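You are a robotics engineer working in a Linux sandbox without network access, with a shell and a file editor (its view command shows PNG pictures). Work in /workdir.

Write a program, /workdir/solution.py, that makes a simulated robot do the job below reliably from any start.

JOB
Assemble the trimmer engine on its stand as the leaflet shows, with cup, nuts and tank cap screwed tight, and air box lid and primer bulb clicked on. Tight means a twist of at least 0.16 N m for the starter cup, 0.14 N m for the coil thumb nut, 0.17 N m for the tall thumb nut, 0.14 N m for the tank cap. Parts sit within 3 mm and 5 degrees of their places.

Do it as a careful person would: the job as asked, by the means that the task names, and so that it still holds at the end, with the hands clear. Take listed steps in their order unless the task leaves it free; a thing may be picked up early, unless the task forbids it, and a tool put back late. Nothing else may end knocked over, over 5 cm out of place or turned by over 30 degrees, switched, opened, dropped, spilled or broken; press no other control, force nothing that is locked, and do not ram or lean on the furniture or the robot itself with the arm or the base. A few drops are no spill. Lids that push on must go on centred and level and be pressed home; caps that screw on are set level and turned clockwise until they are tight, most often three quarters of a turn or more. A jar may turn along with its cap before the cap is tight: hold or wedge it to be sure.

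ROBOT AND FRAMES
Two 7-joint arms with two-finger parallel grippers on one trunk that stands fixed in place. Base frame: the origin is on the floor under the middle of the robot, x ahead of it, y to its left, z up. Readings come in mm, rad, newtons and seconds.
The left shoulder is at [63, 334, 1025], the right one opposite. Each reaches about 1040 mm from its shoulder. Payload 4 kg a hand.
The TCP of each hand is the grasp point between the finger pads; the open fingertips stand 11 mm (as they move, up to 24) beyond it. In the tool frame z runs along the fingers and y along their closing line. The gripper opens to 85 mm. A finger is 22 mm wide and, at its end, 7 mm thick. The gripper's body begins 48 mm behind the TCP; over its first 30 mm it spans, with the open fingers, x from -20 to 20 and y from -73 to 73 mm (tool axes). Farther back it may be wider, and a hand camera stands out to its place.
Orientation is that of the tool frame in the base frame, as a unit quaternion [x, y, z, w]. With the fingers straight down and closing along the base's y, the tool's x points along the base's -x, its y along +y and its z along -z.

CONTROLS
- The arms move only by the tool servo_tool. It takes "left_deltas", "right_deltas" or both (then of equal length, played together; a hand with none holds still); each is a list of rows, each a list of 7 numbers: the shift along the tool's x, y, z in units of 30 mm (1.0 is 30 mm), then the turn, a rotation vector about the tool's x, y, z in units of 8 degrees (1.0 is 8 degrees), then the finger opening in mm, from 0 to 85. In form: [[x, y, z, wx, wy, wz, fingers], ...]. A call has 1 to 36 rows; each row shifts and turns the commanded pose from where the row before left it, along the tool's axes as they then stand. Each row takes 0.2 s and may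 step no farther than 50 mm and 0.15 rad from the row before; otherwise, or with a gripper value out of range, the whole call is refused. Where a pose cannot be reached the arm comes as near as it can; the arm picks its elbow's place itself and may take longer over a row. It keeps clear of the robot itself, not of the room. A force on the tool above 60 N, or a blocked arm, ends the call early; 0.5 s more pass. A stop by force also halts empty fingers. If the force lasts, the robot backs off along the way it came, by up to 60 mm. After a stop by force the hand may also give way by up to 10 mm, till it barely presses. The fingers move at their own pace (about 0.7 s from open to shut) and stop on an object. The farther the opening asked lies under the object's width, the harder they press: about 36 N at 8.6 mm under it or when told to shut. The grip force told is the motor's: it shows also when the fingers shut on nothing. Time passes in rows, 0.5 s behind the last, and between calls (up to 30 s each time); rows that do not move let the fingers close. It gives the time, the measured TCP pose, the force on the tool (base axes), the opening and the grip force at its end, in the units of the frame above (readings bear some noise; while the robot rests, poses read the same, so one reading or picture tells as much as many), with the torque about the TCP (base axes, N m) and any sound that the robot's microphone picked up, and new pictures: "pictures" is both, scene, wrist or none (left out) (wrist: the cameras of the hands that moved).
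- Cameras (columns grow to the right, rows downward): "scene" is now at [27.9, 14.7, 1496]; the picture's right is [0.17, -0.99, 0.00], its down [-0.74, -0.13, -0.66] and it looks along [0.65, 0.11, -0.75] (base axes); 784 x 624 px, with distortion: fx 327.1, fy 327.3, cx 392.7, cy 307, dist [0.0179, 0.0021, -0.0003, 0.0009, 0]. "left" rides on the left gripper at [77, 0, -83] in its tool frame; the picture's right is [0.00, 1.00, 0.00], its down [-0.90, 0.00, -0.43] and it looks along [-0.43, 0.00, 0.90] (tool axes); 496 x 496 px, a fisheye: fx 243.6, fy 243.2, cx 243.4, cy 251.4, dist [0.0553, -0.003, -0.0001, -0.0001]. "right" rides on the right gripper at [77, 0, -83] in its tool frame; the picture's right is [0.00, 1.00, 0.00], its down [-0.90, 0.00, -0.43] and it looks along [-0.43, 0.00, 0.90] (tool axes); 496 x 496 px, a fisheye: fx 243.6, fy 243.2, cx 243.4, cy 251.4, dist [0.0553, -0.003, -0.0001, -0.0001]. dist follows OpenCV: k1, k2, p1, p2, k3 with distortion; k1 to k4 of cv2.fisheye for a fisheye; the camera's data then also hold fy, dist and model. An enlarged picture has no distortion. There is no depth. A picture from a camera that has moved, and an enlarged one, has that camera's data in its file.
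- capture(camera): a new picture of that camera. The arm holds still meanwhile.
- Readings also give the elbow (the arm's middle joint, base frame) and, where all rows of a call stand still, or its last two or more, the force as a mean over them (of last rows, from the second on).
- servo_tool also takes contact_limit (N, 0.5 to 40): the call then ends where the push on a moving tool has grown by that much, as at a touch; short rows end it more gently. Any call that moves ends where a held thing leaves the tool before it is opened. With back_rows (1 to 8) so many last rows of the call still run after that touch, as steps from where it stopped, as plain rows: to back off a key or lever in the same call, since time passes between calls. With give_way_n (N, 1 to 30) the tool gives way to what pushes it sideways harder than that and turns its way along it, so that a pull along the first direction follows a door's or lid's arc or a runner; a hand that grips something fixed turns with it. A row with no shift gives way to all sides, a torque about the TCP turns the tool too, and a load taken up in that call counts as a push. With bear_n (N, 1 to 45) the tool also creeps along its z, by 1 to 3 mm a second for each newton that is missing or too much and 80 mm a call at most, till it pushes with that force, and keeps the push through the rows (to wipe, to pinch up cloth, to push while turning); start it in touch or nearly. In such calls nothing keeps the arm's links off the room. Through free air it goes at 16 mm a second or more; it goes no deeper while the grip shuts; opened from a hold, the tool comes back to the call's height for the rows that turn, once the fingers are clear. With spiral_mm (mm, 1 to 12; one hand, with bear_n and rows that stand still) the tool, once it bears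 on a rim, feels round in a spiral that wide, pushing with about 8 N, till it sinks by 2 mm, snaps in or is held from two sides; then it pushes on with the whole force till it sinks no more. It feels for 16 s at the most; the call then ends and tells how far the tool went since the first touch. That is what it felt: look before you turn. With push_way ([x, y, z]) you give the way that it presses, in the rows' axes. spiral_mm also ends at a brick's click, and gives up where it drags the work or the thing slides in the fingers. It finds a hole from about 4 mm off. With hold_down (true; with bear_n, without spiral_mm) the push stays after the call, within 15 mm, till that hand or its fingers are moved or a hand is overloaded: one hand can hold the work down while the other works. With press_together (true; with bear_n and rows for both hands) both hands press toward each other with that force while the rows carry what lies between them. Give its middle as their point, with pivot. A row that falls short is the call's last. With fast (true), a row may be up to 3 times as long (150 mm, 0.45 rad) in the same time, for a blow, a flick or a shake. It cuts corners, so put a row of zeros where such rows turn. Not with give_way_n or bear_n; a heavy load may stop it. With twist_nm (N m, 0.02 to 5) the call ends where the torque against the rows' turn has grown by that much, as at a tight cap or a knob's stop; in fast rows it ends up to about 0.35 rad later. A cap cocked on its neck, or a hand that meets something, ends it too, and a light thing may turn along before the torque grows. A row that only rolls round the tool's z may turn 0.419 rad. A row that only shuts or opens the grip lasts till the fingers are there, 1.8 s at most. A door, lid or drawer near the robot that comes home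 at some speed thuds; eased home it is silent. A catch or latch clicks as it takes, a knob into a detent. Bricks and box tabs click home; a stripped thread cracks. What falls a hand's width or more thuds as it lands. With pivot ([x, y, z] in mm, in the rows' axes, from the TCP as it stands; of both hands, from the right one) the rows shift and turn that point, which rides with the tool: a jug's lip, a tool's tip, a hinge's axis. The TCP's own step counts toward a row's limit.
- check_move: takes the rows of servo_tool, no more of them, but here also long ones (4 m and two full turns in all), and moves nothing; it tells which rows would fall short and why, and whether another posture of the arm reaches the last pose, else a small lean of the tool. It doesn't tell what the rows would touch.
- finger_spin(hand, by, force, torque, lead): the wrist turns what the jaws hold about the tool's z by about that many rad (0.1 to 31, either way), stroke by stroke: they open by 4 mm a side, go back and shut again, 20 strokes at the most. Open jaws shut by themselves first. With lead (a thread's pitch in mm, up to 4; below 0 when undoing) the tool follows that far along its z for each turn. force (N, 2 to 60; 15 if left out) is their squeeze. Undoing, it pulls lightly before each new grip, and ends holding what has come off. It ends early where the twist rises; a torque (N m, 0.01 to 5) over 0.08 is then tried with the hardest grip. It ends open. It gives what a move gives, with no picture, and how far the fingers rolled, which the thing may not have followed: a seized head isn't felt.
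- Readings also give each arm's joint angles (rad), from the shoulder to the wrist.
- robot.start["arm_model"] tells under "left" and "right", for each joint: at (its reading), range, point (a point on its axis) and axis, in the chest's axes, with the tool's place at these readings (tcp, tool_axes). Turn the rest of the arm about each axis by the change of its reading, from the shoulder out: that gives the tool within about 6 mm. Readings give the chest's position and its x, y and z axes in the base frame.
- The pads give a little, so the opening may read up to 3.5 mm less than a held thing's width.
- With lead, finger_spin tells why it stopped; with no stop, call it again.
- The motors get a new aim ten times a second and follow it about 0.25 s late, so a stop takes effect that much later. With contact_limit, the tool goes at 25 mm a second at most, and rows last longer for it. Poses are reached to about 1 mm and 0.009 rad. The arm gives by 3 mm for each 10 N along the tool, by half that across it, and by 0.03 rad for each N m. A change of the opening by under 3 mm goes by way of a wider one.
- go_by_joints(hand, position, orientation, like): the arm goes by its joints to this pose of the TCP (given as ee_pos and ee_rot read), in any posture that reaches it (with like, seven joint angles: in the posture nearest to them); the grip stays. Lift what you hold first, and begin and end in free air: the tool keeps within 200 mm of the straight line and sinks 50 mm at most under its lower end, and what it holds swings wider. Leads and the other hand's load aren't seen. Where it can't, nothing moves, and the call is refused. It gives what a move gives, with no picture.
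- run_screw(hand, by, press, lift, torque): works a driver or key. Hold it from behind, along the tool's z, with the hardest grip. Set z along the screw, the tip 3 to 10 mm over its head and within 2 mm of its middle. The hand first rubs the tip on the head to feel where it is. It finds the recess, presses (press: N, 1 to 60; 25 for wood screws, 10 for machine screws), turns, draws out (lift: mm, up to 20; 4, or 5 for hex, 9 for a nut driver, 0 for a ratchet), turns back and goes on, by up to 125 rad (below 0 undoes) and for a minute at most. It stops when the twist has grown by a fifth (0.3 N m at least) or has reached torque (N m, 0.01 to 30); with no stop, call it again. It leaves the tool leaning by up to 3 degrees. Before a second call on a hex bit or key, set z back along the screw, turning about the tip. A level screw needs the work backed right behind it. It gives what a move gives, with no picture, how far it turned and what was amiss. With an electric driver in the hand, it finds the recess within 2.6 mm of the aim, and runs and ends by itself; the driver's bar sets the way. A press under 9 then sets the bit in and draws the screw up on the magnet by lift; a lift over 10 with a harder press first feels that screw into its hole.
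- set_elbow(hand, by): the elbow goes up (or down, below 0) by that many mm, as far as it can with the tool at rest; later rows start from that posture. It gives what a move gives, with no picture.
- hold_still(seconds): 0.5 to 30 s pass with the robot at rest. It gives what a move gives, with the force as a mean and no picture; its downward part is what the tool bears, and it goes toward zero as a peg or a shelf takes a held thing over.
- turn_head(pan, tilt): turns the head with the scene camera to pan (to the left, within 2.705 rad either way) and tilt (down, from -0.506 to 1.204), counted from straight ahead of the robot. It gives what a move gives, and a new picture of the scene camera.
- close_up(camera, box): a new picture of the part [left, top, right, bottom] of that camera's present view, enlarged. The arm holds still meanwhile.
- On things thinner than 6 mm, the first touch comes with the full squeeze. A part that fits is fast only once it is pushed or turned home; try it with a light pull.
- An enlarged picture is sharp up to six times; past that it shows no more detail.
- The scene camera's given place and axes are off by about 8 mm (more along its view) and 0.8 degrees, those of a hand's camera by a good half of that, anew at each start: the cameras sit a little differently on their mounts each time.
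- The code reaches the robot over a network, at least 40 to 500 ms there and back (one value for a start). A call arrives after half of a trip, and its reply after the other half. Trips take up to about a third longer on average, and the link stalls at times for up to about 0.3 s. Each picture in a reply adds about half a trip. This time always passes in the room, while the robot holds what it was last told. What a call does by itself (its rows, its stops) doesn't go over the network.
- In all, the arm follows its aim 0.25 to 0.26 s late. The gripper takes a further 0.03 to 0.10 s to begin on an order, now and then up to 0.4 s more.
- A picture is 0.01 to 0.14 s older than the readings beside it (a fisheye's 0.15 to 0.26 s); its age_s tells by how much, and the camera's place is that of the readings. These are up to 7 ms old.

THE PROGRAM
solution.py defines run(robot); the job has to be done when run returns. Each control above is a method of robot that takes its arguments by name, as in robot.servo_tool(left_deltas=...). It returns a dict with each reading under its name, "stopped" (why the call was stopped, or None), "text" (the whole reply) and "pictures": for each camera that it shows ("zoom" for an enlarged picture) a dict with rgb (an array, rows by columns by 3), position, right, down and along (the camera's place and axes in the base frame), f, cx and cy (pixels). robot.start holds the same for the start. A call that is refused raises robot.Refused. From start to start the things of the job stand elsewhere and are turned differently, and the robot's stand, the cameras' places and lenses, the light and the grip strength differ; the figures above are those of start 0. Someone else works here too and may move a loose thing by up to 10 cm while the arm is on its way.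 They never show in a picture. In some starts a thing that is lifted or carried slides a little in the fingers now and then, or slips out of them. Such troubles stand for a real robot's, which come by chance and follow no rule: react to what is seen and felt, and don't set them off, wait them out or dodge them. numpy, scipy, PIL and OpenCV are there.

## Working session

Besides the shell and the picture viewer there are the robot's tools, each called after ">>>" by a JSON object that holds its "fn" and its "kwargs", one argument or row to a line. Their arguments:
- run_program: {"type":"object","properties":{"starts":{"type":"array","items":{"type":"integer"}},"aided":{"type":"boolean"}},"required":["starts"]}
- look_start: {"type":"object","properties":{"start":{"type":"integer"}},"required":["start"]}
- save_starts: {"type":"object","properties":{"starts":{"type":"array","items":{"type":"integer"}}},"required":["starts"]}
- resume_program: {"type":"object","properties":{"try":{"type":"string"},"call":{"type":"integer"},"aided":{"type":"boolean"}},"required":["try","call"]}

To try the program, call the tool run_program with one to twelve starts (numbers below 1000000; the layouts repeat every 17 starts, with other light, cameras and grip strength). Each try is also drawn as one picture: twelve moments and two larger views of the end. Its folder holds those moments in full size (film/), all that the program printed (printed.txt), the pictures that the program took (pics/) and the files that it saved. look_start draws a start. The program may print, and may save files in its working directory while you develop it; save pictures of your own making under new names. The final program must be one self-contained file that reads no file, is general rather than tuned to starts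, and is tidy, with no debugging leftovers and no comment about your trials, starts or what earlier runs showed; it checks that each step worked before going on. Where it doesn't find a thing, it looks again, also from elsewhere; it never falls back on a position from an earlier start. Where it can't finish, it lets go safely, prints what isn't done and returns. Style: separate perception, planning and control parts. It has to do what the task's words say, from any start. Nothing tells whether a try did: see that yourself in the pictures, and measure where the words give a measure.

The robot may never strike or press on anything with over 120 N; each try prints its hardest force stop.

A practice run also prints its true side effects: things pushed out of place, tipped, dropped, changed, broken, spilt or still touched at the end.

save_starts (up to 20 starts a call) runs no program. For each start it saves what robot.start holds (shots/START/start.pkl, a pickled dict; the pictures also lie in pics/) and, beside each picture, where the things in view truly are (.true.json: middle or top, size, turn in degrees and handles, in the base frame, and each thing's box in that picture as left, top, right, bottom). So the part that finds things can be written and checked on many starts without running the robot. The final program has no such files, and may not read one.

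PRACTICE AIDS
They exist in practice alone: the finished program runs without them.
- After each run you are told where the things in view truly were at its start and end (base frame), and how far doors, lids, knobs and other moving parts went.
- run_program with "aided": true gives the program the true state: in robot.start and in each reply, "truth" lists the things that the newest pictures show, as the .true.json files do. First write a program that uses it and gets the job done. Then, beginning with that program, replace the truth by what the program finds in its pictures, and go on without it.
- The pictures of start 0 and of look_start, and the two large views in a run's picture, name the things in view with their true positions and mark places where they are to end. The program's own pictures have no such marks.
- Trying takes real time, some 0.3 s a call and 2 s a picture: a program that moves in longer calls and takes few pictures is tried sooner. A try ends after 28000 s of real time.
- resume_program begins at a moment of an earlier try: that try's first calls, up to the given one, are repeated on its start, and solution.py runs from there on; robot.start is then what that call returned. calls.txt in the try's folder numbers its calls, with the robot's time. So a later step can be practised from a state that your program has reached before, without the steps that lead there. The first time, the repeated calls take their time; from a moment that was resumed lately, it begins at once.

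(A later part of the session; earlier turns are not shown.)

```bash
cd /workdir/dev/src && cat f_plan.py
```

```text
class Relief:
    """The height of whatever stands on the bench, on a millimetre grid round the stand.
    What begins only above a ceiling is left out."""

    HALF = np.array([450, 800])

    def __init__(self, things, stand, ceiling=math.inf):
        self.things, self.stand, self.corner, self.level = things, stand, stand[:2, 3] - self.HALF, stand[2, 3]
        grid = np.full(2 * self.HALF[::-1], self.level, np.float32)
        layers = []
        for shape, pose in things:
            for hull in shape.hulls:
                points = apply(pose, hull)
                top, bottom = points[:, 2].max(), points[:, 2].min()
                if bottom < ceiling:
                    layers += [(z, points[points[:, 2] > z - 12, :2]) for z in np.arange(top, bottom, -12)]
        for z, points in sorted(layers, key=first):
            cv2.fillConvexPoly(grid, cv2.convexHull((points - self.corner).round().astype(np.int32)), float(z))
        self.grids, self.spaces = {0: grid}, {}

    @cached_property
    def undercut(self):
        return Undercut(self.things, self.stand)

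    def cells(self, points):
        x, y = np.clip((points[:, :2] - self.corner).round().astype(int), 0, 2 * self.HALF - 1).T
        return y, x

    def heights(self, points, margin=0):
        """The height of the highest thing within a margin of each point."""
        if margin not in self.grids:
            disc = cv2.getStructuringElement(cv2.MORPH_ELLIPSE, (2 * margin + 1,) * 2)
            self.grids[margin] = cv2.dilate(self.grids[0], disc)
        return self.grids[margin][self.cells(points)]

    def open_ground(self, points, floor):
        """How far each point is from the nearest thing that stands over a floor."""
        floor = round(floor)
        if floor not in self.spaces:
            self.spaces[floor] = cv2.distanceTransform(np.uint8(self.grids[0] < floor + 2), cv2.DIST_L2, 3)
        return self.spaces[floor][self.cells(points)]

    def rise(self, points, margin):
        """How far points have to go up to be over all that lies within a margin of them."""
        return float((self.heights(points, margin) - points[:, 2]).max())

    def meet(self, eye, toward, over):
        """The first point on a line of sight that is no more than `over` above the relief."""
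        points = eye + unit(toward - eye) * np.arange(100, 1500, 1.5)[:, None]
        return points[np.argmax(points[:, 2] < self.heights(points) + over)]

    def settled(self, shape, pose):
        """A shape's pose, raised if its lowest point lies a little under the relief."""
        points = apply(pose, shape.skin)
        sunk = self.rise(points[[points[:, 2].argmin()]], 0)
        return shift(z=sunk * (0 < sunk < 3)) @ pose

    def floors(self, spot, radius):
        """The levels that take up a fair share of the ground round a spot."""
        around = spot + radius * (np.indices((9, 9, 1)).reshape(3, -1).T / 4 - (1, 1, 0))
        levels, counts = np.unique(self.heights(around).round(1), return_counts=True)
        return [levels[k] for k in np.argsort(-counts)[:3] if counts[k] >= min(12, counts.max())]

    def room(self, pose, gaps):
        """The free room (up to 6 mm) beside the fingers of a hand at these openings; 0 if it touches."""
        if self.rise(apply(pose, HAND_BODY.cloud), 6) > -6:
            return 0
        fingers = apply(pose, np.vstack([fingers_shape(round(gap)).cloud for gap in gaps]))
        return next((margin for margin in (6, 4, 2, 1) if self.rise(fingers, margin) < -0.5), 0)


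class Undercut(Relief):
    """A relief in which the space under the crankcase's deck is free."""

    def __init__(self, things, stand):
        super().__init__(things, stand)
        self.cellar = Relief(things, stand, self.level + DECK - 1)

    def heights(self, points, margin=0):
        under = points[:, 2] < self.level + DECK - margin
        return np.where(under, self.cellar.heights(points, margin), super().heights(points, margin))


def way_out(hand):
    """The direction in which the fingers leave a part: upward, or backward if they lean much."""
    return UP if hand[2, 2] < -0.86 else -hand[:3, 2]


def grasp_pose(grip, facing, tilt):
    """The hand's pose in the frame of a part that it holds."""
    sine, cosine = math.sin(math.radians(tilt)), math.cos(math.radians(tilt))
    tip = grip.low + (PAD_HALF_WIDTH + grip.aside) * sine
    touch = (tip + grip.high) / 2
    forward = (touch - tip) / cosine - fingertip(grip.width)
    return hand_pose((*grip.at, touch), facing, tilt) @ shift(-grip.aside, 0, forward)


APPROACH_ROOM, TIGHT_ROOM = 11.0, 7.0
HOVER, LEAD = 40.0, 35.0
FIRST_TURN, SLOW_STROKE, STROKE = 40, 60, 90
CLIMB = 30.0


@dataclass
class Plan:
    """How a part is handled: the arm's side, the grip, the hand's pose on the part, the part's last pose,
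    and by how much the fingers come wider than the part."""
    side: str
    grip: Grip
    grasp: np.ndarray
    goal: np.ndarray
    room: float = APPROACH_ROOM


def awkwardness(reach, relief, pose, gaps, rise):
    """The cost of working at a pose and coming to it from above; infinite where that can't be done."""
    margin = min(reach.margin(pose), reach.margin(shift(z=rise) @ pose))
    room = margin >= 0 and relief.room(pose, gaps)
    if not room:
        return math.inf
    return (reach.roll(pose) / 25) ** 2 + max(0.0, 25 - margin) / 3 + 1.5 * (6 - room) ** 2


def holds(kind, reaches):
    """The ways to hold an upright part, each with its cost: side, grip, the hand's tilt and its headings."""
    for side, grip, tilt in product(reaches, kind.grips, range(8, 45, 4)):
        if grip.high - grip.low - (PAD_HALF_WIDTH + grip.aside) * math.sin(math.radians(tilt)) >= 3:
            facings = range(0, 360, 10) if grip.heading is None else (grip.heading, grip.heading + 180)
            yield tilt / 1.5 + grip.cost, side, grip, tilt, facings


def seat_costs(reach, relief, seat, grip, tilt, turning, rise):
    """A function of the hand's heading: the cost of holding a part on its seat and turning it clockwise."""
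    @lru_cache(maxsize=None)
    def cost(facing):
        return awkwardness(reach, relief, seat @ grasp_pose(grip, facing, tilt),
                           (grip.width, grip.width + TIGHT_ROOM), rise)

    return lambda facing: np.mean([cost((facing - turned) % 360) for turned in range(0, turning + 1, 10)])


def plan_placing(step, pose, seat, relief, reaches):
    """The handiest way to take a part from a pose to its seat, or None."""
    best, lowest = None, math.inf
    for base, side, grip, tilt, facings in holds(step.kind, reaches):
        if base >= lowest or lean(pose) > 30:
            continue
        placing = seat_costs(reaches[side], relief, seat, grip, tilt, FIRST_TURN * bool(step.thread), step.entry + 12)
        for facing in facings:
            grasp = grasp_pose(grip, facing, tilt)
            cost = base + awkwardness(reaches[side], relief, pose @ grasp,
                                      (grip.width, grip.width + APPROACH_ROOM), HOVER)
            for yaw in range(0, 360, step.kind.period or 10) if cost < lowest else ():
                if cost + placing(facing + yaw) < lowest:
                    best, lowest = Plan(side, grip, grasp, seat @ turn('z', yaw)), cost + placing(facing + yaw)
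    return best


def plan_fastening(step, seat, relief, reaches):
    """The handiest way to hold a part on its seat while it is screwed or pressed home, or None."""
    best, lowest = None, math.inf
    for base, side, grip, tilt, facings in holds(step.kind, reaches):
        working = seat_costs(reaches[side], relief, seat, grip, tilt, STROKE * bool(step.thread), 25)
        for facing in facings if base < lowest else ():
            if base + working(facing) < lowest:
                best, lowest = Plan(side, grip, grasp_pose(grip, facing, tilt), seat), base + working(facing)
    return best


TILTS = range(-36, 67, 6)


@dataclass(eq=False)
class Pinch:
    """A hold on a part that lies anyhow: its cost, the grip, the hand's pose on the part,
    and the attitude in which the part is to be set down."""
    cost: float
    grip: Grip
    grasp: np.ndarray
    attitude: np.ndarray

    def cost_at(self, pose, reach, relief):
        return awkwardness(reach, relief, pose @ self.grasp, (self.grip.width, self.grip.width + TIGHT_ROOM), HOVER)


class Jaws:
    """A way to have the pads on a part that lies anyhow: the grip, the points midway between the faces that the pads
    may touch, and the hand's turn on the part with the fingers down. The hand may still tilt about the closing line."""

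    def __init__(self, shape, grip, spine, hand):
        self.shape, self.grip, self.spine, self.hand = shape, grip, spine, frame(spine.mean(axis=0)) @ hand
        self.surface, self.span = shape.cloud[shape.distance(shape.cloud) < 0.2], round(min(shape.size + 15, 70))
        x, z = np.indices((2 * self.span + 1,) * 2).reshape(2, -1) - self.span
        planes = [side * (grip.width / 2 + out) for side, out in product((1, -1), (1.2, 4, 7, 10))]
        solid = np.any([shape.distance(apply(self.hand, np.c_[x, np.full(len(x), y), z])) < 0.2 for y in planes], 0)
        shadow = np.maximum.accumulate(solid.reshape(2 * self.span + 1, -1), axis=1)
        self.rooms = np.minimum(cv2.distanceTransform(np.uint8(~shadow), cv2.DIST_L2, 3), 4)

    def room(self, points):
        """The room (up to 4 mm) that the rest of the part leaves to points of the fingers on their way down."""
        x, _, z = np.clip(np.round(apply(inverse(self.hand), points)).astype(int) + self.span, 0, 2 * self.span).T
        return self.rooms[x, z]

    def pinch(self, tilt, attitudes, off_centre=0):
        """The pinch that gives the pads most of the part while the fingers stay off the rest of it, and off the floor
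        both in its first attitude and in its last; None if the pads would get too little."""
        shape, width, hand = self.shape, self.grip.width, self.hand @ turn('y', tilt)
        aside, depth = np.indices((25, 25)).reshape(2, -1) - np.array([[12], [8]])
        x, _, z = apply(inverse(hand), self.spine).T[:, :, None]
        touch, room = ((np.abs(x + aside) < PAD_HALF_WIDTH - 1) & (z < depth - 1) & (z > depth - 20)).sum(axis=0), 4
        for side, (edge, back) in product((1, -1), FINGER_OUTLINE):
            corners = apply(hand, np.c_[side * edge - aside, np.zeros(len(aside)), depth - back])
            room = np.minimum(room, self.room(corners))
            for up in (attitude[2, :3] for attitude in attitudes):
                touch *= corners @ up - (width / 2 + 10) * abs(hand[:3, 1] @ up) > (shape.skin @ up).min() + 1.3
        touch *= room > 1.2
        astray = np.hypot(aside - off_centre, depth - 8)
        best = np.argmax(np.minimum(touch, 10) + 1.5 * room * (touch >= 3) - 0.03 * astray)
        grasp = hand @ shift(-aside[best], 0, depth[best] - fingertip(width))
        fingers = fingers_shape(round(width + 2))
        if touch[best] < 3 or fingers.distance(apply(inverse(grasp), self.surface)).min() < -0.3:
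            return None
        cost = self.grip.cost / 4 + 2 * max(0, 8 - touch[best]) + 3 * (4 - room[best]) + abs(off_centre) / 2
        cost += 20 * abs(hand[:3, 1] @ attitudes[0][2, :3])
        cost += sum(((tilt_of(attitude @ hand) - 15) / 18) ** 2 for attitude in attitudes)
        return Pinch(cost, self.grip, grasp, attitudes[-1])


def side_jaws(kind, pose):
    """Jaws for those grips of a part whose closing line is nearly level as it lies."""
    up, shape = pose[2, :3], kind.shape
    for grip in kind.grips:
        if grip.heading is None:
            facings = math.degrees(math.atan2(up[1], up[0])) + np.arange(0, 360, 30 if abs(up[2]) > 0.95 else 12)
        else:
            facings = grip.heading, grip.heading + 180
        for facing in facings:
            forward, across, upward = up @ turn('z', facing)[:3, :3]
            spine = np.array([(*grip.at, z) for z in np.arange(0.5, shape.height)])
            spine = spine[shape.between_faces(spine, turn('z', facing)[:3, 1], grip.width)]
            if abs(across) < 0.5 and len(spine):
                yield Jaws(shape, grip, spine, hand_pose((0, 0, 0), facing, math.degrees(math.atan2(-forward, upward))))


def end_jaws(kind, pose):
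    """Jaws on the foot and the top of a part that lies on its side."""
    up, shape = pose[2, :3], kind.shape
    grid = np.c_[2 * np.indices((41, 41)).reshape(2, -1).T - 40, np.full(41 * 41, shape.height / 2)]
    spine = grid[shape.between_faces(grid, UP, shape.height)]
    down = -unit(up * (1, 1, 0))
    for across in (UP, -UP) if abs(up[2]) < 0.42 and len(spine) else ():
        hand = frame(rotation=np.c_[np.cross(across, down), across, down])
        yield Jaws(shape, Grip(shape.height), spine, hand)


def release_leans(jaws):
    """Costs and leans, about the closing line, at which a part may be let go: upright, or so nearly that it settles
    there. One that lies upside down may go on its side, or, if it can't stay there, past where it would fall back."""
    shape, plumb = jaws.shape, tilt_of(jaws.hand)
    skin = shape.skin - shape.centre_of_mass

    def height(angle):
        return -(skin @ (hand_pose((0, 0, 0), 0, plumb - angle) @ inverse(jaws.hand))[2, :3]).min()

    foot = ConvexHull(skin[shape.skin[:, 2] < 0.5, :2])
    tipping = math.degrees(math.atan2(-foot.equations[:, 2].max(), shape.centre_of_mass[2]))
    yield from ((24 * share, np.clip(plumb, -share * tipping, share * tipping)) for share in (0, 0.2, 0.4))
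    for side in (1, -1) if abs(plumb) > 115 else ():
        steady = [over for over in (0, 6, 12) if height(side * (94 + over)) > height(side * (93 + over))]
        sinking = takewhile(lambda angle: height(side * (angle + 8)) > height(side * (angle + 7)), range(6, 90, 6))
        yield from ((20 + 1.5 * over, side * (90 + over)) for over in steady)
        yield from ((20 + angle, side * angle) for angle in sinking if not steady)


def turning_pinches(jaws, pose):
    """Pinches that turn a part toward upright."""
    for (cost, goal), tilt in product(release_leans(jaws), TILTS):
        last = wrap(tilt_of(jaws.hand) + tilt - goal)
        if TILTS[0] <= last <= TILTS[-1]:
            pinch = jaws.pinch(tilt, (pose, hand_pose((0, 0, 0), 0, last) @ inverse(jaws.hand @ turn('y', tilt))))
            if pinch is not None:
                yield replace(pinch, cost=pinch.cost + cost)


def keeping_pinches(jaws, pose):
    """Pinches that carry a part as it lies."""
    pinches = (jaws.pinch(tilt, (pose, pose), off_centre) for tilt, off_centre in product(TILTS[1::2], (0, -6, 6)))
    return filter(None, pinches)


def remoteness(points, reaches):
    """How far points lie beyond the ground where the nearer hand can come from all sides."""
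    distances = [np.linalg.norm((points - reach.shoulder)[..., :2], axis=-1) for reach in reaches.values()]
    return np.maximum(np.min(distances, axis=0) - 560, 0)


def plan_righting(kind, pose, places, relief, reaches):
    """A way to turn a part toward upright at one of the places on the bench; failing that, to take it
    as it lies to where that can be done, or at least to more open ground. None if there is none."""
    places = np.array(places)
    room, way = relief.open_ground(places, relief.level), np.linalg.norm(places - pose[:3, 3], axis=1)
    costs = way / 40 + np.maximum(0, 130 - room) / 20 + np.maximum(0, remoteness(places, reaches) - 80) / 15
    usable = [k for k in np.argsort(costs) if room[k] > kind.shape.size + 15 and (way[k] > 50 or lean(pose) > 20)]

    def set_downs(pinch, reach, attitude, least_way=0.0):
        """Costs and poses, at the best places first, where the hand can have the part on the bench in an attitude."""
        for k, aside in product(usable, (0, 30, -30, 60, -60, 90, -90)):
            yaw = reach.bearing(places[k]) + aside - facing_of(attitude @ pinch.grasp)
            goal = on_floor(kind.shape, turn('z', yaw) @ attitude, places[k])
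            cost = pinch.cost_at(goal, reach, relief) if way[k] >= least_way else math.inf
            if cost < math.inf:
                yield costs[k] + cost, goal

    def cheapest(options, goals):
        best, lowest = None, math.inf
        for pinch, (side, reach) in product(options, reaches.items()):
            taking = pinch.cost + pinch.cost_at(pose, reach, relief) if pinch.cost < lowest else math.inf
            for cost, goal in goals(pinch, reach) if taking < lowest else ():
                if taking + cost < lowest:
                    best, lowest = Plan(side, pinch.grip, pinch.grasp, goal, TIGHT_ROOM), taking + cost
        return best

    def stations():
        for pinch, reach in product(turning[:12], reaches.values()):
            if any(set_downs(pinch, reach, pinch.attitude)):
                yield from ((pinch.cost + cost, goal) for cost, goal in islice(set_downs(pinch, reach, pose), 8))

    def by_cost(pinches, all_jaws):
        return sorted((pinch for jaws in all_jaws for pinch in pinches(jaws, pose)), key=attrgetter('cost'))

    sides = list(side_jaws(kind, pose))
    turning = by_cost(turning_pinches, sides)
    plan = cheapest(turning, lambda pinch, reach: islice(set_downs(pinch, reach, pinch.attitude), 20))
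    if plan is not None:
        return plan
    keeping, stops = by_cost(keeping_pinches, [*sides, *end_jaws(kind, pose)]), list(islice(stations(), 48))
    plan = cheapest(keeping, lambda pinch, reach: ((cost + pinch.cost_at(goal, reach, relief), goal)
                                                   for cost, goal in stops))
    return plan or cheapest(keeping, lambda pinch, reach: islice(set_downs(pinch, reach, pose, 50), 20))


WAYS = np.array([turn('z', angle)[:3, 0] for angle in range(0, 360, 15)])
LENGTHS = np.arange(0, 67, 6)


def push_outcomes(kind, pose, places, relief, reaches):
    """The costs of leaving a part at each of the LENGTHS along each of the WAYS: the more open and the nearer
    the ground there, the lower. A part that may topple is best pushed toward its foot."""
    points, enough = apply(pose, kind.shape.cloud), kind.shape.size + 25
    costs = np.full((len(WAYS), len(LENGTHS)), math.inf)

    def ease(moved):
        middle, floor = moved.mean(axis=0), max(relief.level, moved[:, 2].min())
        return min(relief.open_ground(middle[None], floor)[0], enough) - remoteness(middle, reaches) / 5

    for k, way in enumerate(WAYS):
        blocked = 0.0
        for n, length in enumerate(LENGTHS):
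            moved = points + length * way
            blocked = max(blocked, np.mean(relief.undercut.heights(moved) > moved[:, 2] + 2))
            if length and ease(moved) >= min(ease(points) + 3, enough):
                astray = max(0, np.linalg.norm((places - moved.mean(axis=0))[:, :2], axis=1).min() - 20)
                costs[k, n] = (60 * blocked - ease(moved) + 60 / length + astray
                               + kind.shape.size / 4 * (way @ pose[:3, 2]))
    return costs


def push_starts(points, fingers):
    """Where shut fingers may begin: on top of a part's points, to drag it, or just behind them, to push it.
    Gives rows of cost and shift of the fingers, one for each of the WAYS and each manner."""
    floor, top, bottom = points[:, 2].min(), points[:, 2].max(), fingers[:, 2].min()
    on_top = points[points[:, 2] > top - 1.5].mean(axis=0) - fingers[fingers[:, 2] < bottom + 1].mean(axis=0)
    manners, across = [np.tile(np.r_[4, on_top], (len(WAYS), 1))], np.cross(UP, WAYS)
    ahead = np.abs((points - points.mean(axis=0)) @ across.T) < 14
    rears = np.where(ahead, points @ WAYS.T, math.inf).min(axis=0)
    for height, off in product((floor + 2.5, (floor + top) / 2), (0, 5, -5, 9, -9)):
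        low = fingers[fingers[:, 2] < bottom + top - height]
        along = rears - 3 - (low @ WAYS.T).max(axis=0)
        aside = across @ (points.mean(axis=0) - low.mean(axis=0)) + off
        starts = WAYS * along[:, None] + across * aside[:, None] + UP * (height - bottom)
        manners.append(np.c_[np.full(len(WAYS), (height - floor) / 10 + abs(off)), starts])
    return np.vstack(manners)


def plan_pushing(kind, pose, places, relief, reaches):
    """A way to move a part that can't be gripped toward more open ground with the shut fingers, or None."""
    points, outcomes = apply(pose, kind.shape.cloud), push_outcomes(kind, pose, places, relief, reaches)
    leans = sorted(((tilt + abs(cant)) / 8 + (aside / 50) ** 2, tilt, cant, aside)
                   for tilt, cant, aside in product(range(6, 60, 5), (0, 14, -14, 28, -28), range(-135, 136, 15)))

    def workable(reach, hand):
        return (awkwardness(reach, relief.undercut, hand, (0,), 0)
                + awkwardness(reach, relief, frame(LEAD * way_out(hand)) @ hand, (0,), 0) < math.inf)

    best, lowest = None, math.inf
    for (base, tilt, cant, aside), (side, reach) in product(leans, reaches.items()):
        hand = hand_pose((0, 0, 0), reach.bearing(pose[:3, 3]) + aside, tilt) @ turn('x', cant)
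        if base + outcomes.min() >= lowest or reach.margin(frame(points.mean(axis=0)) @ hand) < 0:
            continue
        fingers = apply(hand, fingers_shape(0).cloud)
        starts = push_starts(points, fingers)
        ways = np.arange(len(starts)) % len(WAYS)
        costs, going = base + starts[:, :1] + outcomes[ways], np.arange(len(starts))
        for n, length in enumerate(LENGTHS):
            going = going[costs[going, n:].min(axis=1) < lowest]
            moved = (starts[going, None, 1:] + length * WAYS[ways[going], None] + fingers[::3]).reshape(-1, 3)
            free = relief.undercut.heights(moved, 1) < moved[:, 2] - 0.5
            going = going[free.reshape(-1, len(fingers[::3])).all(axis=1)]
            for row in going[costs[going, n] < lowest]:
                start, way = frame(starts[row, 1:]) @ hand, frame(length * WAYS[ways[row]])
                if costs[row, n] < lowest and workable(reach, way @ start) and workable(reach, start):
                    best, lowest = Plan(side, Grip(0), inverse(pose) @ start, way @ pose, 0), costs[row, n]
    return best


def bench_places(spots, level):
    """A grid of places between spots that are known to be on the bench."""
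    outline = cv2.convexHull(np.float32(spots)[:, :2].copy())
    left, top, width, height = cv2.boundingRect(outline)
    return [(x, y, level) for x, y in product(range(left, left + width, 30), range(top, top + height, 30))
            if cv2.pointPolygonTest(outline, (x, y), True) > 10]


def plan_looks(reaches, relief, spot, distance):
    """An arm's side and three poses from which its camera sees a spot from different sides, with the arm at ease."""
    hand, options = np.vstack([HAND_BODY.cloud, fingers_shape(WIDEST).cloud]), []
    for (side, reach), aside, tilt in product(reaches.items(), (0, 30, -30, 60, -60), range(-10, 56, 5)):
        facing = reach.bearing(spot) + aside
        poses = [viewing_pose(spot, facing, tilt, distance, *off) for off in ((6, 0), (22, -24), (22, 24))]
        poses = [shift(z=max(0.0, relief.rise(apply(pose, hand), 12) + 25)) @ pose for pose in poses]
        sights = [spot + np.outer(range(15, 130, 3), unit((pose @ CAMERA_MOUNT)[:3, 3] - spot)) for pose in poses]
        ease, clear = min(50, *map(reach.margin, poses)), sum(relief.undercut.rise(sight, 1) < 0 for sight in sights)
        cost = abs(tilt - 20) / 10 + abs(aside) / 2 + abs(spot[1] - reach.shoulder[1]) / 15
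        options.append((ease + 40 * min(clear, 2) * (ease > 5) - cost, side, poses))
    _, side, poses = max(options, key=first)
    return side, [reaches[side].eased(pose) for pose in poses]


def bowed(line, pull):
    """A line of poses with its middle pulled aside."""
    line, share = np.array(line), np.linspace(0, 1, len(line))[:, None]
    line[:, :2, 3] += 4 * share * (1 - share) * pull
    return line


def strides(line):
    return np.linalg.norm(np.diff(line[:, :2, 3], axis=0), axis=1)


def carrying_line(reach, relief, start, end, load, places):
    """Poses along a bow from start to end that keeps a load over the bare bench as far as may be:
    there it can go low, and a fall does least harm."""
    straight, load = [start, *reach.between(start, end, 15)], load[::1 + len(load) // 150]
    bench, way = np.array([*places, start[:3, 3], end[:3, 3]])[:, :2], (end - start)[:2, 3]

    def cost(pull):
        line = bowed(straight, pull)
        points = load @ line[:, :3, :3].transpose(0, 2, 1) + line[:, None, :3, 3]
        heights = relief.heights(points.reshape(-1, 3), 12).reshape(len(line), -1).max(axis=1) - relief.level
        outside = np.maximum(bench.min(axis=0) - line[:, :2, 3], line[:, :2, 3] - bench.max(axis=0)).max(axis=1)
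        beyond = np.array([-reach.margin(pose) for pose in line])
        return strides(line) @ (1 + 3 * (heights > 2) + 0.015 * heights + outside.clip(0) + 0.3 * beyond.clip(0))[1:]

    pull = min((along * way + across * way[::-1] * (1, -1)
                for along, across in product((0, -0.2, 0.2), np.linspace(-0.7, 0.7, 15))), key=cost)
    stride = 20 * (np.linalg.norm(way) + 1) / (strides(bowed(straight, pull)).sum() + 1)
    return list(bowed([start, *reach.between(start, end, stride)], pull))


def plan_path(reach, relief, line, load, least=-math.inf):
    """The poses of a line, raised so that they pass over the relief, and no lower than `least` on the way.

    `load` are the points that ride on the hand.
    """
    start, end = line[0], line[-1]
    heights = np.full(len(line), max(least, min(start[2, 3], end[2, 3])))
    heights[[0, -1]] = np.maximum(heights[[0, -1]], (start[2, 3], end[2, 3]))
    apart = np.abs(np.subtract.outer(np.arange(len(line)), np.arange(len(line))))
    for _ in range(4):
        heights = (heights - CLIMB * apart).max(axis=1)
        heights = np.minimum(np.maximum.accumulate(heights), np.maximum.accumulate(heights[::-1])[::-1])
        path = [reach.eased(shift(z=height - pose[2, 3]) @ pose) for pose, height in zip(line, heights)]
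        needed = heights.copy()
        for k, (a, b) in enumerate(zip(path, path[1:])):
            for share in (0.0, 0.33, 0.67, 1.0):
                pose = a @ twist(untwist(inverse(a) @ b) * share)
                needed[k:k + 2] = np.maximum(needed[k:k + 2], pose[2, 3] + relief.rise(apply(pose, load), 12) + 8)
        if np.all(needed < heights + 1):
            break
        heights = needed
    return [*path, end]
```

```bash
cd /workdir/dev/src && cat i_skills.py
```

```text
# ======================================================================
# Control: the skills
# ======================================================================

class Handling:
    """What one hand does with one part, by a plan."""

    def __init__(self, place, part, plan):
        self.place, self.part, self.plan, self.shape = place, part, plan, part.kind.shape
        self.arm, self.width = place.arms[plan.side], plan.grip.width
        self.hold = inverse(plan.grasp)
        note('####', place.parts.index(part), part.kind.name, type(self).__name__, plan.side, 'tilt', round(180 - lean(part.pose @ plan.grasp)), round(180 - lean(plan.goal @ plan.grasp)), 'grip', plan.grip.width, 'to', plan.goal[:3, 3].round(), round(lean(plan.goal)), 'from', part.pose[:3, 3].round(), round(lean(part.pose)))

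    @property
    def carried(self):
        """The pose of the part if it is in the fingers."""
        return self.arm.pose @ self.hold

    @property
    def height(self):
        """How far the held part is over its goal."""
        return self.carried[2, 3] - self.plan.goal[2, 3]

    @property
    def holding(self):
        return self.arm.opening == 0 and abs(self.arm.gap - self.width) < 4.5

    def run(self):
        clicks = self.arm.clicks
        try:
            self.work()
        except Exception:
            self.give_up()
            raise
        finally:
            if self.part.step.clicks and self.arm.clicks > clicks:
                self.part.fast = True

    def work(self):
        raise NotImplementedError

    def give_up(self):
        self.part.forget()
        self.let_go()

    def look(self, pose):
        return self.arm.look(apply(pose, self.shape.middle), 1.1 * self.shape.size + 12)

    def depth(self, pose):
        """How far the fingertips go down past the top of the part at a pose."""
        tips = apply(pose @ self.plan.grasp, fingers_shape(round(self.width)).skin)
        return apply(pose, self.shape.skin)[:, 2].max() - tips[:, 2].min()

    def hover(self, pose, rise):
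        self.place.make_way_for(self.arm)
        self.arm.opening = min(self.width + self.plan.room, WIDEST)
        self.place.travel(self.arm, shift(z=rise) @ pose @ self.plan.grasp)

    def take_hold(self, pose, clearance=4.0):
        """Brings the fingers down round the part and shuts them."""
        arm, grasp = self.arm, pose @ self.plan.grasp
        away = unit(UP - grasp[2, 1] * grasp[:3, 1])
        arm.follow([frame(away * (self.depth(pose) + clearance)) @ grasp], 15, rest=2)
        arm.follow([grasp], 5, rest=1, contact_limit=8)
        note('down', arm.position - grasp[:3, 3], tail(arm))
        if np.linalg.norm(arm.position - grasp[:3, 3]) > 4:
            raise Trouble('the fingers met something beside it')

    def shut(self):
        self.arm.set_opening(0)
        if not self.holding:
            raise Trouble('the fingers did not shut on it')

    def let_go(self):
        arm, way = self.arm, way_out(self.arm.pose)
        if arm.opening == 0 and self.width:
            arm.set_opening(max(self.width, arm.gap) + TIGHT_ROOM)
        clear = [arm.reach.eased(frame(length * way) @ arm.pose) for length in (20, min(45 / way[2], 70))]
        if arm.follow(clear, 12):
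            arm.follow(clear[1:], 12)

    def inspect(self, height):
        """Looks whether the part is at a height over its seat; if that isn't plain, its pose counts as unknown."""
        expected, others = shift(z=height) @ self.plan.goal, self.place.things(without=[self.part])
        view = self.look(expected)
        fits = [fit_pose([view], self.shape, shift(z=rise) @ expected, (0.3, 0.3, 2, 0.7, 0.7, 2), screens=others)
                for rise in (0, 3, 6, 10)]
        supports = [edge_support(view, self.shape, pose, others) for pose in fits]
        best = int(np.argmax(supports - 0.02 * np.arange(len(fits))))
        note('inspected', untwist(inverse(expected) @ fits[best]), np.array(supports))
        self.part.pose = expected
        if supports[best] < 0.55 or fits[best][2, 3] > expected[2, 3] + 2.5 or lean(fits[best]) > 3:
            self.part.forget()

    def turn_about_part(self, rows, **options):
        return self.arm.play(rows, pivot=self.hold[:3, 3].tolist(), **options)

    def turning(self, degrees, step, sink=0.0):
        """Rows that turn the hand clockwise about the part's axis."""
        count, down = math.ceil(abs(degrees) / step), -self.hold[:3, 2]
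        row = [*(down * sink / count / 30).tolist(), *(down * degrees / count / 8).tolist(), self.arm.opening]
        return [row] * count

    def stroke(self, degrees, twist_limit, step=8.5):
        """Shuts the fingers and turns with a light push until the twist reaches a limit; gives how far it went."""
        arm, before = self.arm, self.arm.pose
        arm.opening = 0.0
        rows = arm.still(1) + self.turning(degrees, step, sink=degrees / STROKE)
        stopped = self.turn_about_part(rows, twist_nm=twist_limit)
        state(self, 'stroke %.2f' % twist_limit)
        if not self.holding:
            raise Trouble('the fingers lost it on its thread')
        return min(wrap(heading(before) - heading(arm.pose)), degrees - 1) if stopped else degrees


class Carrying(Handling):
    """Takes a part up and sets it down elsewhere."""

    def __init__(self, place, part, plan):
        super().__init__(place, part, plan)
        self.origin, self.lifted, self.bias = part.pose, False, np.zeros(6)

    def work(self):
        self.pick()
        self.set_down(self.plan.goal)

    def give_up(self):
        if self.lifted and self.holding:
            with suppress(Trouble):
                self.set_down(self.origin)
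                return
            self.arm.follow([shift(z=self.place.level - self.carried[2, 3]) @ self.arm.pose], 4, contact_limit=8)
        if self.lifted:
            self.part.pose = self.carried
        else:
            self.part.misses += (apply(self.origin, self.shape.middle),)
        super().give_up()

    def fit_resting(self, view):
        """Corrects the pose of the part where it rests."""
        guess, others = self.part.pose, self.place.things(without=[self.part])
        about = frame(apply(guess, self.shape.middle))
        fits = [fit_pose([view], self.shape, pose, (2, 2, 0, 0, 0, 4), about=about, screens=others)
                for pose in (guess, *match_edges(view, self.shape, [guess], 5))]
        support, pose = max(((edge_support(view, self.shape, pose, others), pose) for pose in fits), key=first)
        note('seen', (pose - self.part.pose)[:2, 3], support)
        if support < 0.5:
            raise Trouble('it is not where it was')
        self.part.pose = self.origin = pose

    def pick(self):
        arm, part = self.arm, self.part
        self.hover(part.pose, max(HOVER, self.depth(part.pose) + 14))
        self.fit_resting(self.look(part.pose))
        self.take_hold(part.pose)
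        self.shut()
        view = self.look(part.pose)
        self.fit_resting(view)
        self.hold = inverse(arm.pose) @ part.pose
        self.bias = np.clip(self.slide_seen(view)[1], -1.5, 1.5)
        note('gripped', arm.gap, arm.reply[arm.side + '_gripper_force'], untwist(self.plan.grasp @ self.hold), 'bias', self.bias)
        sunk = self.place.relief(without=[part]).rise(apply(part.pose, self.shape.cloud), 0)
        arm.follow([shift(z=10 + max(0.0, sunk)) @ arm.pose], 5, rest=3, contact_limit=15)
        if self.holding and arm.force[2] < -8:
            raise Trouble('it is stuck')
        part.forget()
        self.lifted = True
        self.check_hold()

    def between_pads(self):
        """The point between the pads, with z up and y along the closing line."""
        across = unit(self.arm.pose[:3, 1] * (1, 1, 0))
        return frame(apply(self.arm.pose, (0, 0, fingertip(self.width) - 5)), np.c_[np.cross(across, UP), across, UP])

    def slide_seen(self, view, drops=(0,)):
        """How well, and by what slide and swing between the pads, the part fits a picture."""
        about, fits = self.between_pads(), []
        for drop in drops:
            pose = fit_pose([view], self.shape, shift(z=-drop) @ self.carried, (0.5, 0.3, 2, 0.3, 4, 0.3),
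                            about=shift(z=-drop) @ about)
            slide = untwist(inverse(about) @ pose @ inverse(self.carried) @ about)
            fits.append((edge_support(view, self.shape, pose), slide))
            if fits[-1][0] > 0.8:
                break
        return max(fits, key=first)

    def check_hold(self):
        """Makes sure that the part is still in the fingers, and notes how it has slid there."""
        if not self.holding:
            raise Trouble('it slipped out of the fingers')
        support, slide = self.slide_seen(self.look(self.carried), (0, 4, 8, 12))
        slide = slide - self.bias
        note('hold', slide, support, self.arm.gap)
        if support < 0.5:
            raise Trouble('it sits oddly in the fingers')
        if slide[2] < -1.5 or abs(slide[4]) > max(4, 100 / self.shape.size):
            about = self.between_pads()
            self.hold = inverse(self.arm.pose) @ about @ twist(slide) @ inverse(about) @ self.carried
            self.bias = np.zeros(6)
            note('SLID')

    def carry(self, pose):
        self.place.travel(self.arm, pose @ inverse(self.hold), apply(self.hold, self.shape.cloud))

    def set_down(self, pose):
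        self.carry(shift(z=14) @ pose)
        self.arm.follow([shift(z=-1) @ pose @ inverse(self.hold)], 4, rest=2, contact_limit=5)
        state(self, 'set down')
        self.part.pose = self.carried
        self.part.forget()
        self.let_go()


class Pushing(Handling):
    """Pushes a part with the shut fingers, or drags it with their tips on its top."""

    def work(self):
        arm, pose, depth = self.arm, self.part.pose, self.depth(self.part.pose)
        start, way = pose @ self.plan.grasp, frame((self.plan.goal - pose)[:3, 3])
        back, on_top = way_out(start), depth < 2.5
        self.hover(frame(LEAD * back) @ pose, max(20, depth + 14 - LEAD * back[2]))
        met = arm.follow([frame(length * back) @ start for length in (LEAD, -3 * on_top)], 4, rest=1, contact_limit=3)
        state(self, 'touch depth %.1f' % depth)
        if not met:
            arm.follow([way @ arm.pose], 5, rest=1, contact_limit=12)
        elif abs(arm.position[2] - start[2, 3] - depth) < 4:
            arm.play(arm.still(3) + arm.rows([way @ arm.pose], 5), bear_n=6, push_way=arm.down(), contact_limit=20)
        state(self, 'pushed')
        self.part.pose = self.carried
        self.give_up()


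class Placing(Carrying):
    """Puts a part on its pin, and starts it on its thread if it has one."""

    def work(self):
        step = self.part.step
        self.pick()
        self.carry(shift(z=step.entry + 12) @ self.plan.goal)
        if not any(self.insert() for _ in range(3)):
            raise Trouble('it does not go onto its pin')
        down = self.height < step.rest + 2.5
        self.part.pose, self.lifted = self.carried, False
        if step.thread and down:
            self.stroke(FIRST_TURN, step.thread.tight)
        self.let_go()
        self.inspect(step.rest if step.thread else 0.0)

    def insert(self):
        """Lowers the part over its pin, feeling round for the way where it sticks; gives whether it went on."""
        arm, step = self.arm, self.part.step
        self.check_hold()
        arm.home_in(shift(z=step.entry + 3) @ self.plan.goal @ inverse(self.hold))
        state(self, 'aimed')
        arm.follow([shift(z=step.rest - 2.5 - self.height) @ arm.pose], 4, rest=2, contact_limit=8)
        state(self, 'lowered')
        for _ in range(2):
            if self.holding and self.height > step.rest + 2:
                arm.play(arm.still(2), bear_n=10, push_way=arm.down(), spiral_mm=3)
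                state(self, 'SPIRAL')
        if not self.holding:
            raise Trouble('it slipped out of the fingers')
        if self.height < max(step.rest + 2.5, step.entry - 5):
            return True
        arm.follow([shift(z=step.entry + 12 - self.height) @ arm.pose], 8)
        return False


class Pressing(Handling):
    """Presses a part home until it clicks."""

    def work(self):
        seat = self.plan.goal
        self.hover(seat, self.depth(seat) + 12)
        self.take_hold(shift(z=self.part.step.rest) @ seat, 6)
        self.shut()
        clicked = self.press((8, 14, 20))
        self.let_go()
        if not clicked:
            clicked = self.press_from_above()
        if not clicked:
            raise Trouble('it does not click')
        self.inspect(0.0)

    def press(self, forces):
        """Presses down harder and harder; gives whether a click was heard."""
        arm, clicks = self.arm, self.arm.clicks
        for force in forces:
            if arm.clicks == clicks:
                arm.play(arm.still(5), bear_n=force, push_way=arm.down())
                state(self, 'pressed')
        return arm.clicks > clicks

    def press_from_above(self):
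        """Presses on the middle of the part's top with the fingertips."""
        arm, gap = self.arm, 0.4 * self.width
        rotation = (self.plan.goal @ self.plan.grasp)[:3, :3]
        top = apply(self.plan.goal, (0, 0, self.shape.height))
        touching = frame(top - rotation @ (-PAD_HALF_WIDTH, 0, fingertip(gap)), rotation)
        arm.opening = gap
        arm.follow([shift(z=self.part.step.rest + 10) @ touching], 15, rest=2)
        arm.follow([shift(z=-2) @ touching], 4, rest=1, contact_limit=6)
        self.hold = inverse(touching) @ self.plan.goal
        state(self, 'touch')
        clicked = self.press((12, 20, 28, 36))
        self.let_go()
        return clicked


class Screwing(Handling):
    """Turns a part down its thread, stroke by stroke, and tightens it."""

    def work(self):
        step, home = self.part.step, shift(z=1) @ self.plan.goal
        self.hover(home, self.depth(home) + step.rest + 10)
        self.take_hold(home, step.rest + 4)
        turns = 0.0
        while not self.part.fast:
            if turns > step.rest / step.thread.pitch + 3:
                raise Trouble('it does not get tight')
            miss = untwist(inverse(home @ self.plan.grasp) @ self.arm.pose)
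            turned = self.stroke(STROKE, step.thread.tight)
            self.turn_back(turned, 0.7 * miss)
            turns += turned / 360
            note('   back', turns, untwist(inverse(home) @ self.carried))
            if turned < STROKE:
                self.part.fast = self.tighten()
        self.let_go()
        self.inspect(0.0)

    def turn_back(self, degrees, miss=np.zeros(6)):
        """Opens the fingers and turns back for a new stroke, making up for the miss at the start of the last."""
        arm = self.arm
        arm.opening = self.width + TIGHT_ROOM
        back = self.turning(-degrees, 8.5, sink=-degrees / STROKE) if degrees > 0.5 else []
        amends = [*(-miss[:3] / 30).tolist(), *(-miss[3:] / 8).tolist(), arm.opening]
        self.turn_about_part(arm.still(1) + back + [amends] + arm.still(1))

    def tighten(self):
        """Turns on slowly until the twist is well over tight; gives whether it is tight.

        A weak grip slips before that. Then the twist is measured in a brisk stroke, and since the arm
        backs off from such a stop, a last stroke goes on with all that the grip bears.
        """
        tight = self.part.step.thread.tight
        reached = 1.6 * tight
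        if self.stroke(SLOW_STROKE, reached, step=2.2) == SLOW_STROKE:
            self.turn_back(SLOW_STROKE)
            reached = tight + 0.02
            turned = self.stroke(STROKE, reached)
            self.turn_back(turned)
            if turned == STROKE:
                return False
            self.stroke(STROKE, 3 * tight)
        print(f'{self.part.kind.name}: tightened to {reached:.2f} N m or more')
        return True


# ======================================================================
# The job
# ======================================================================

def handlings(place, part):
    """The skills that might take a part on from where it is, the most direct first.
    Each comes with the part that it handles and its plan, which is None if no hand can do it."""
    step, seat, relief, reaches = part.step, place.seat(part), place.relief(without=[part]), place.reaches
    if height_on_pin(part.kind, part.pose, seat) < step.rest + 2.8 and (step.thread or step.clicks) and not part.fast:
        yield Screwing if step.thread else Pressing, part, plan_fastening(step, seat, relief, reaches)
        return
    part.fast = False
    if part.misses_at(part.pose) == 2:
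        part.misses += (apply(part.pose, part.kind.shape.middle),)
        yield Pushing, part, plan_pushing(part.kind, part.pose, place.places, relief, reaches)
    yield Placing, part, plan_placing(step, part.pose, seat, relief, reaches)
    for moved in (part, *place.crowding(part)):
        around = place.relief(without=[moved])
        yield Carrying, moved, plan_righting(moved.kind, moved.pose, place.places, around, reaches)
    yield Pushing, part, plan_pushing(part.kind, part.pose, place.places, relief, reaches)


def is_home(place, part):
    """Whether a part is on its seat, and fast there if it has to be."""
    seated = height_on_pin(part.kind, part.pose, place.seat(part)) < 2.8
    return seated and (part.fast or not (part.step.thread or part.step.clicks))


def complete(place, part):
    """Works on a part until its step is done."""
    handled = part
    for _ in range(15):
        for lost in (handled, part):
            if lost.pose is None:
                place.find_again(lost)
        if is_home(place, part):
            part.done = True
            return
        skill, handled, plan = next((option for option in handlings(place, part) if option[2]), (None, part, None))
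        if plan is None:
            raise Trouble(f'no hand can get at the {part.kind.name}')
        try:
            skill(place, handled, plan).run()
        except Trouble as trouble:
            print(f'{handled.kind.name}: {trouble}')
            note('TROUBLE', trouble)
            handled.forget()
    raise Trouble(f'the {part.kind.name} does not go into its place')


def assemble(place):
    place.get_ready()
    for part in place.parts:
        complete(place, part)
        with suppress(Trouble):
            place.remember(place.survey())


def run(robot):
    place = Workplace(robot)
    try:
        assemble(place)
    except Exception as trouble:
        print(f'Stopped: {trouble}')
    for arm in place.arms.values():
        with suppress(Trouble):
            place.park(arm)
    left = [part.kind.name for part in place.parts if not part.done]
    print('Not done: ' + ', '.join(left) if left else 'The engine is assembled.')
```

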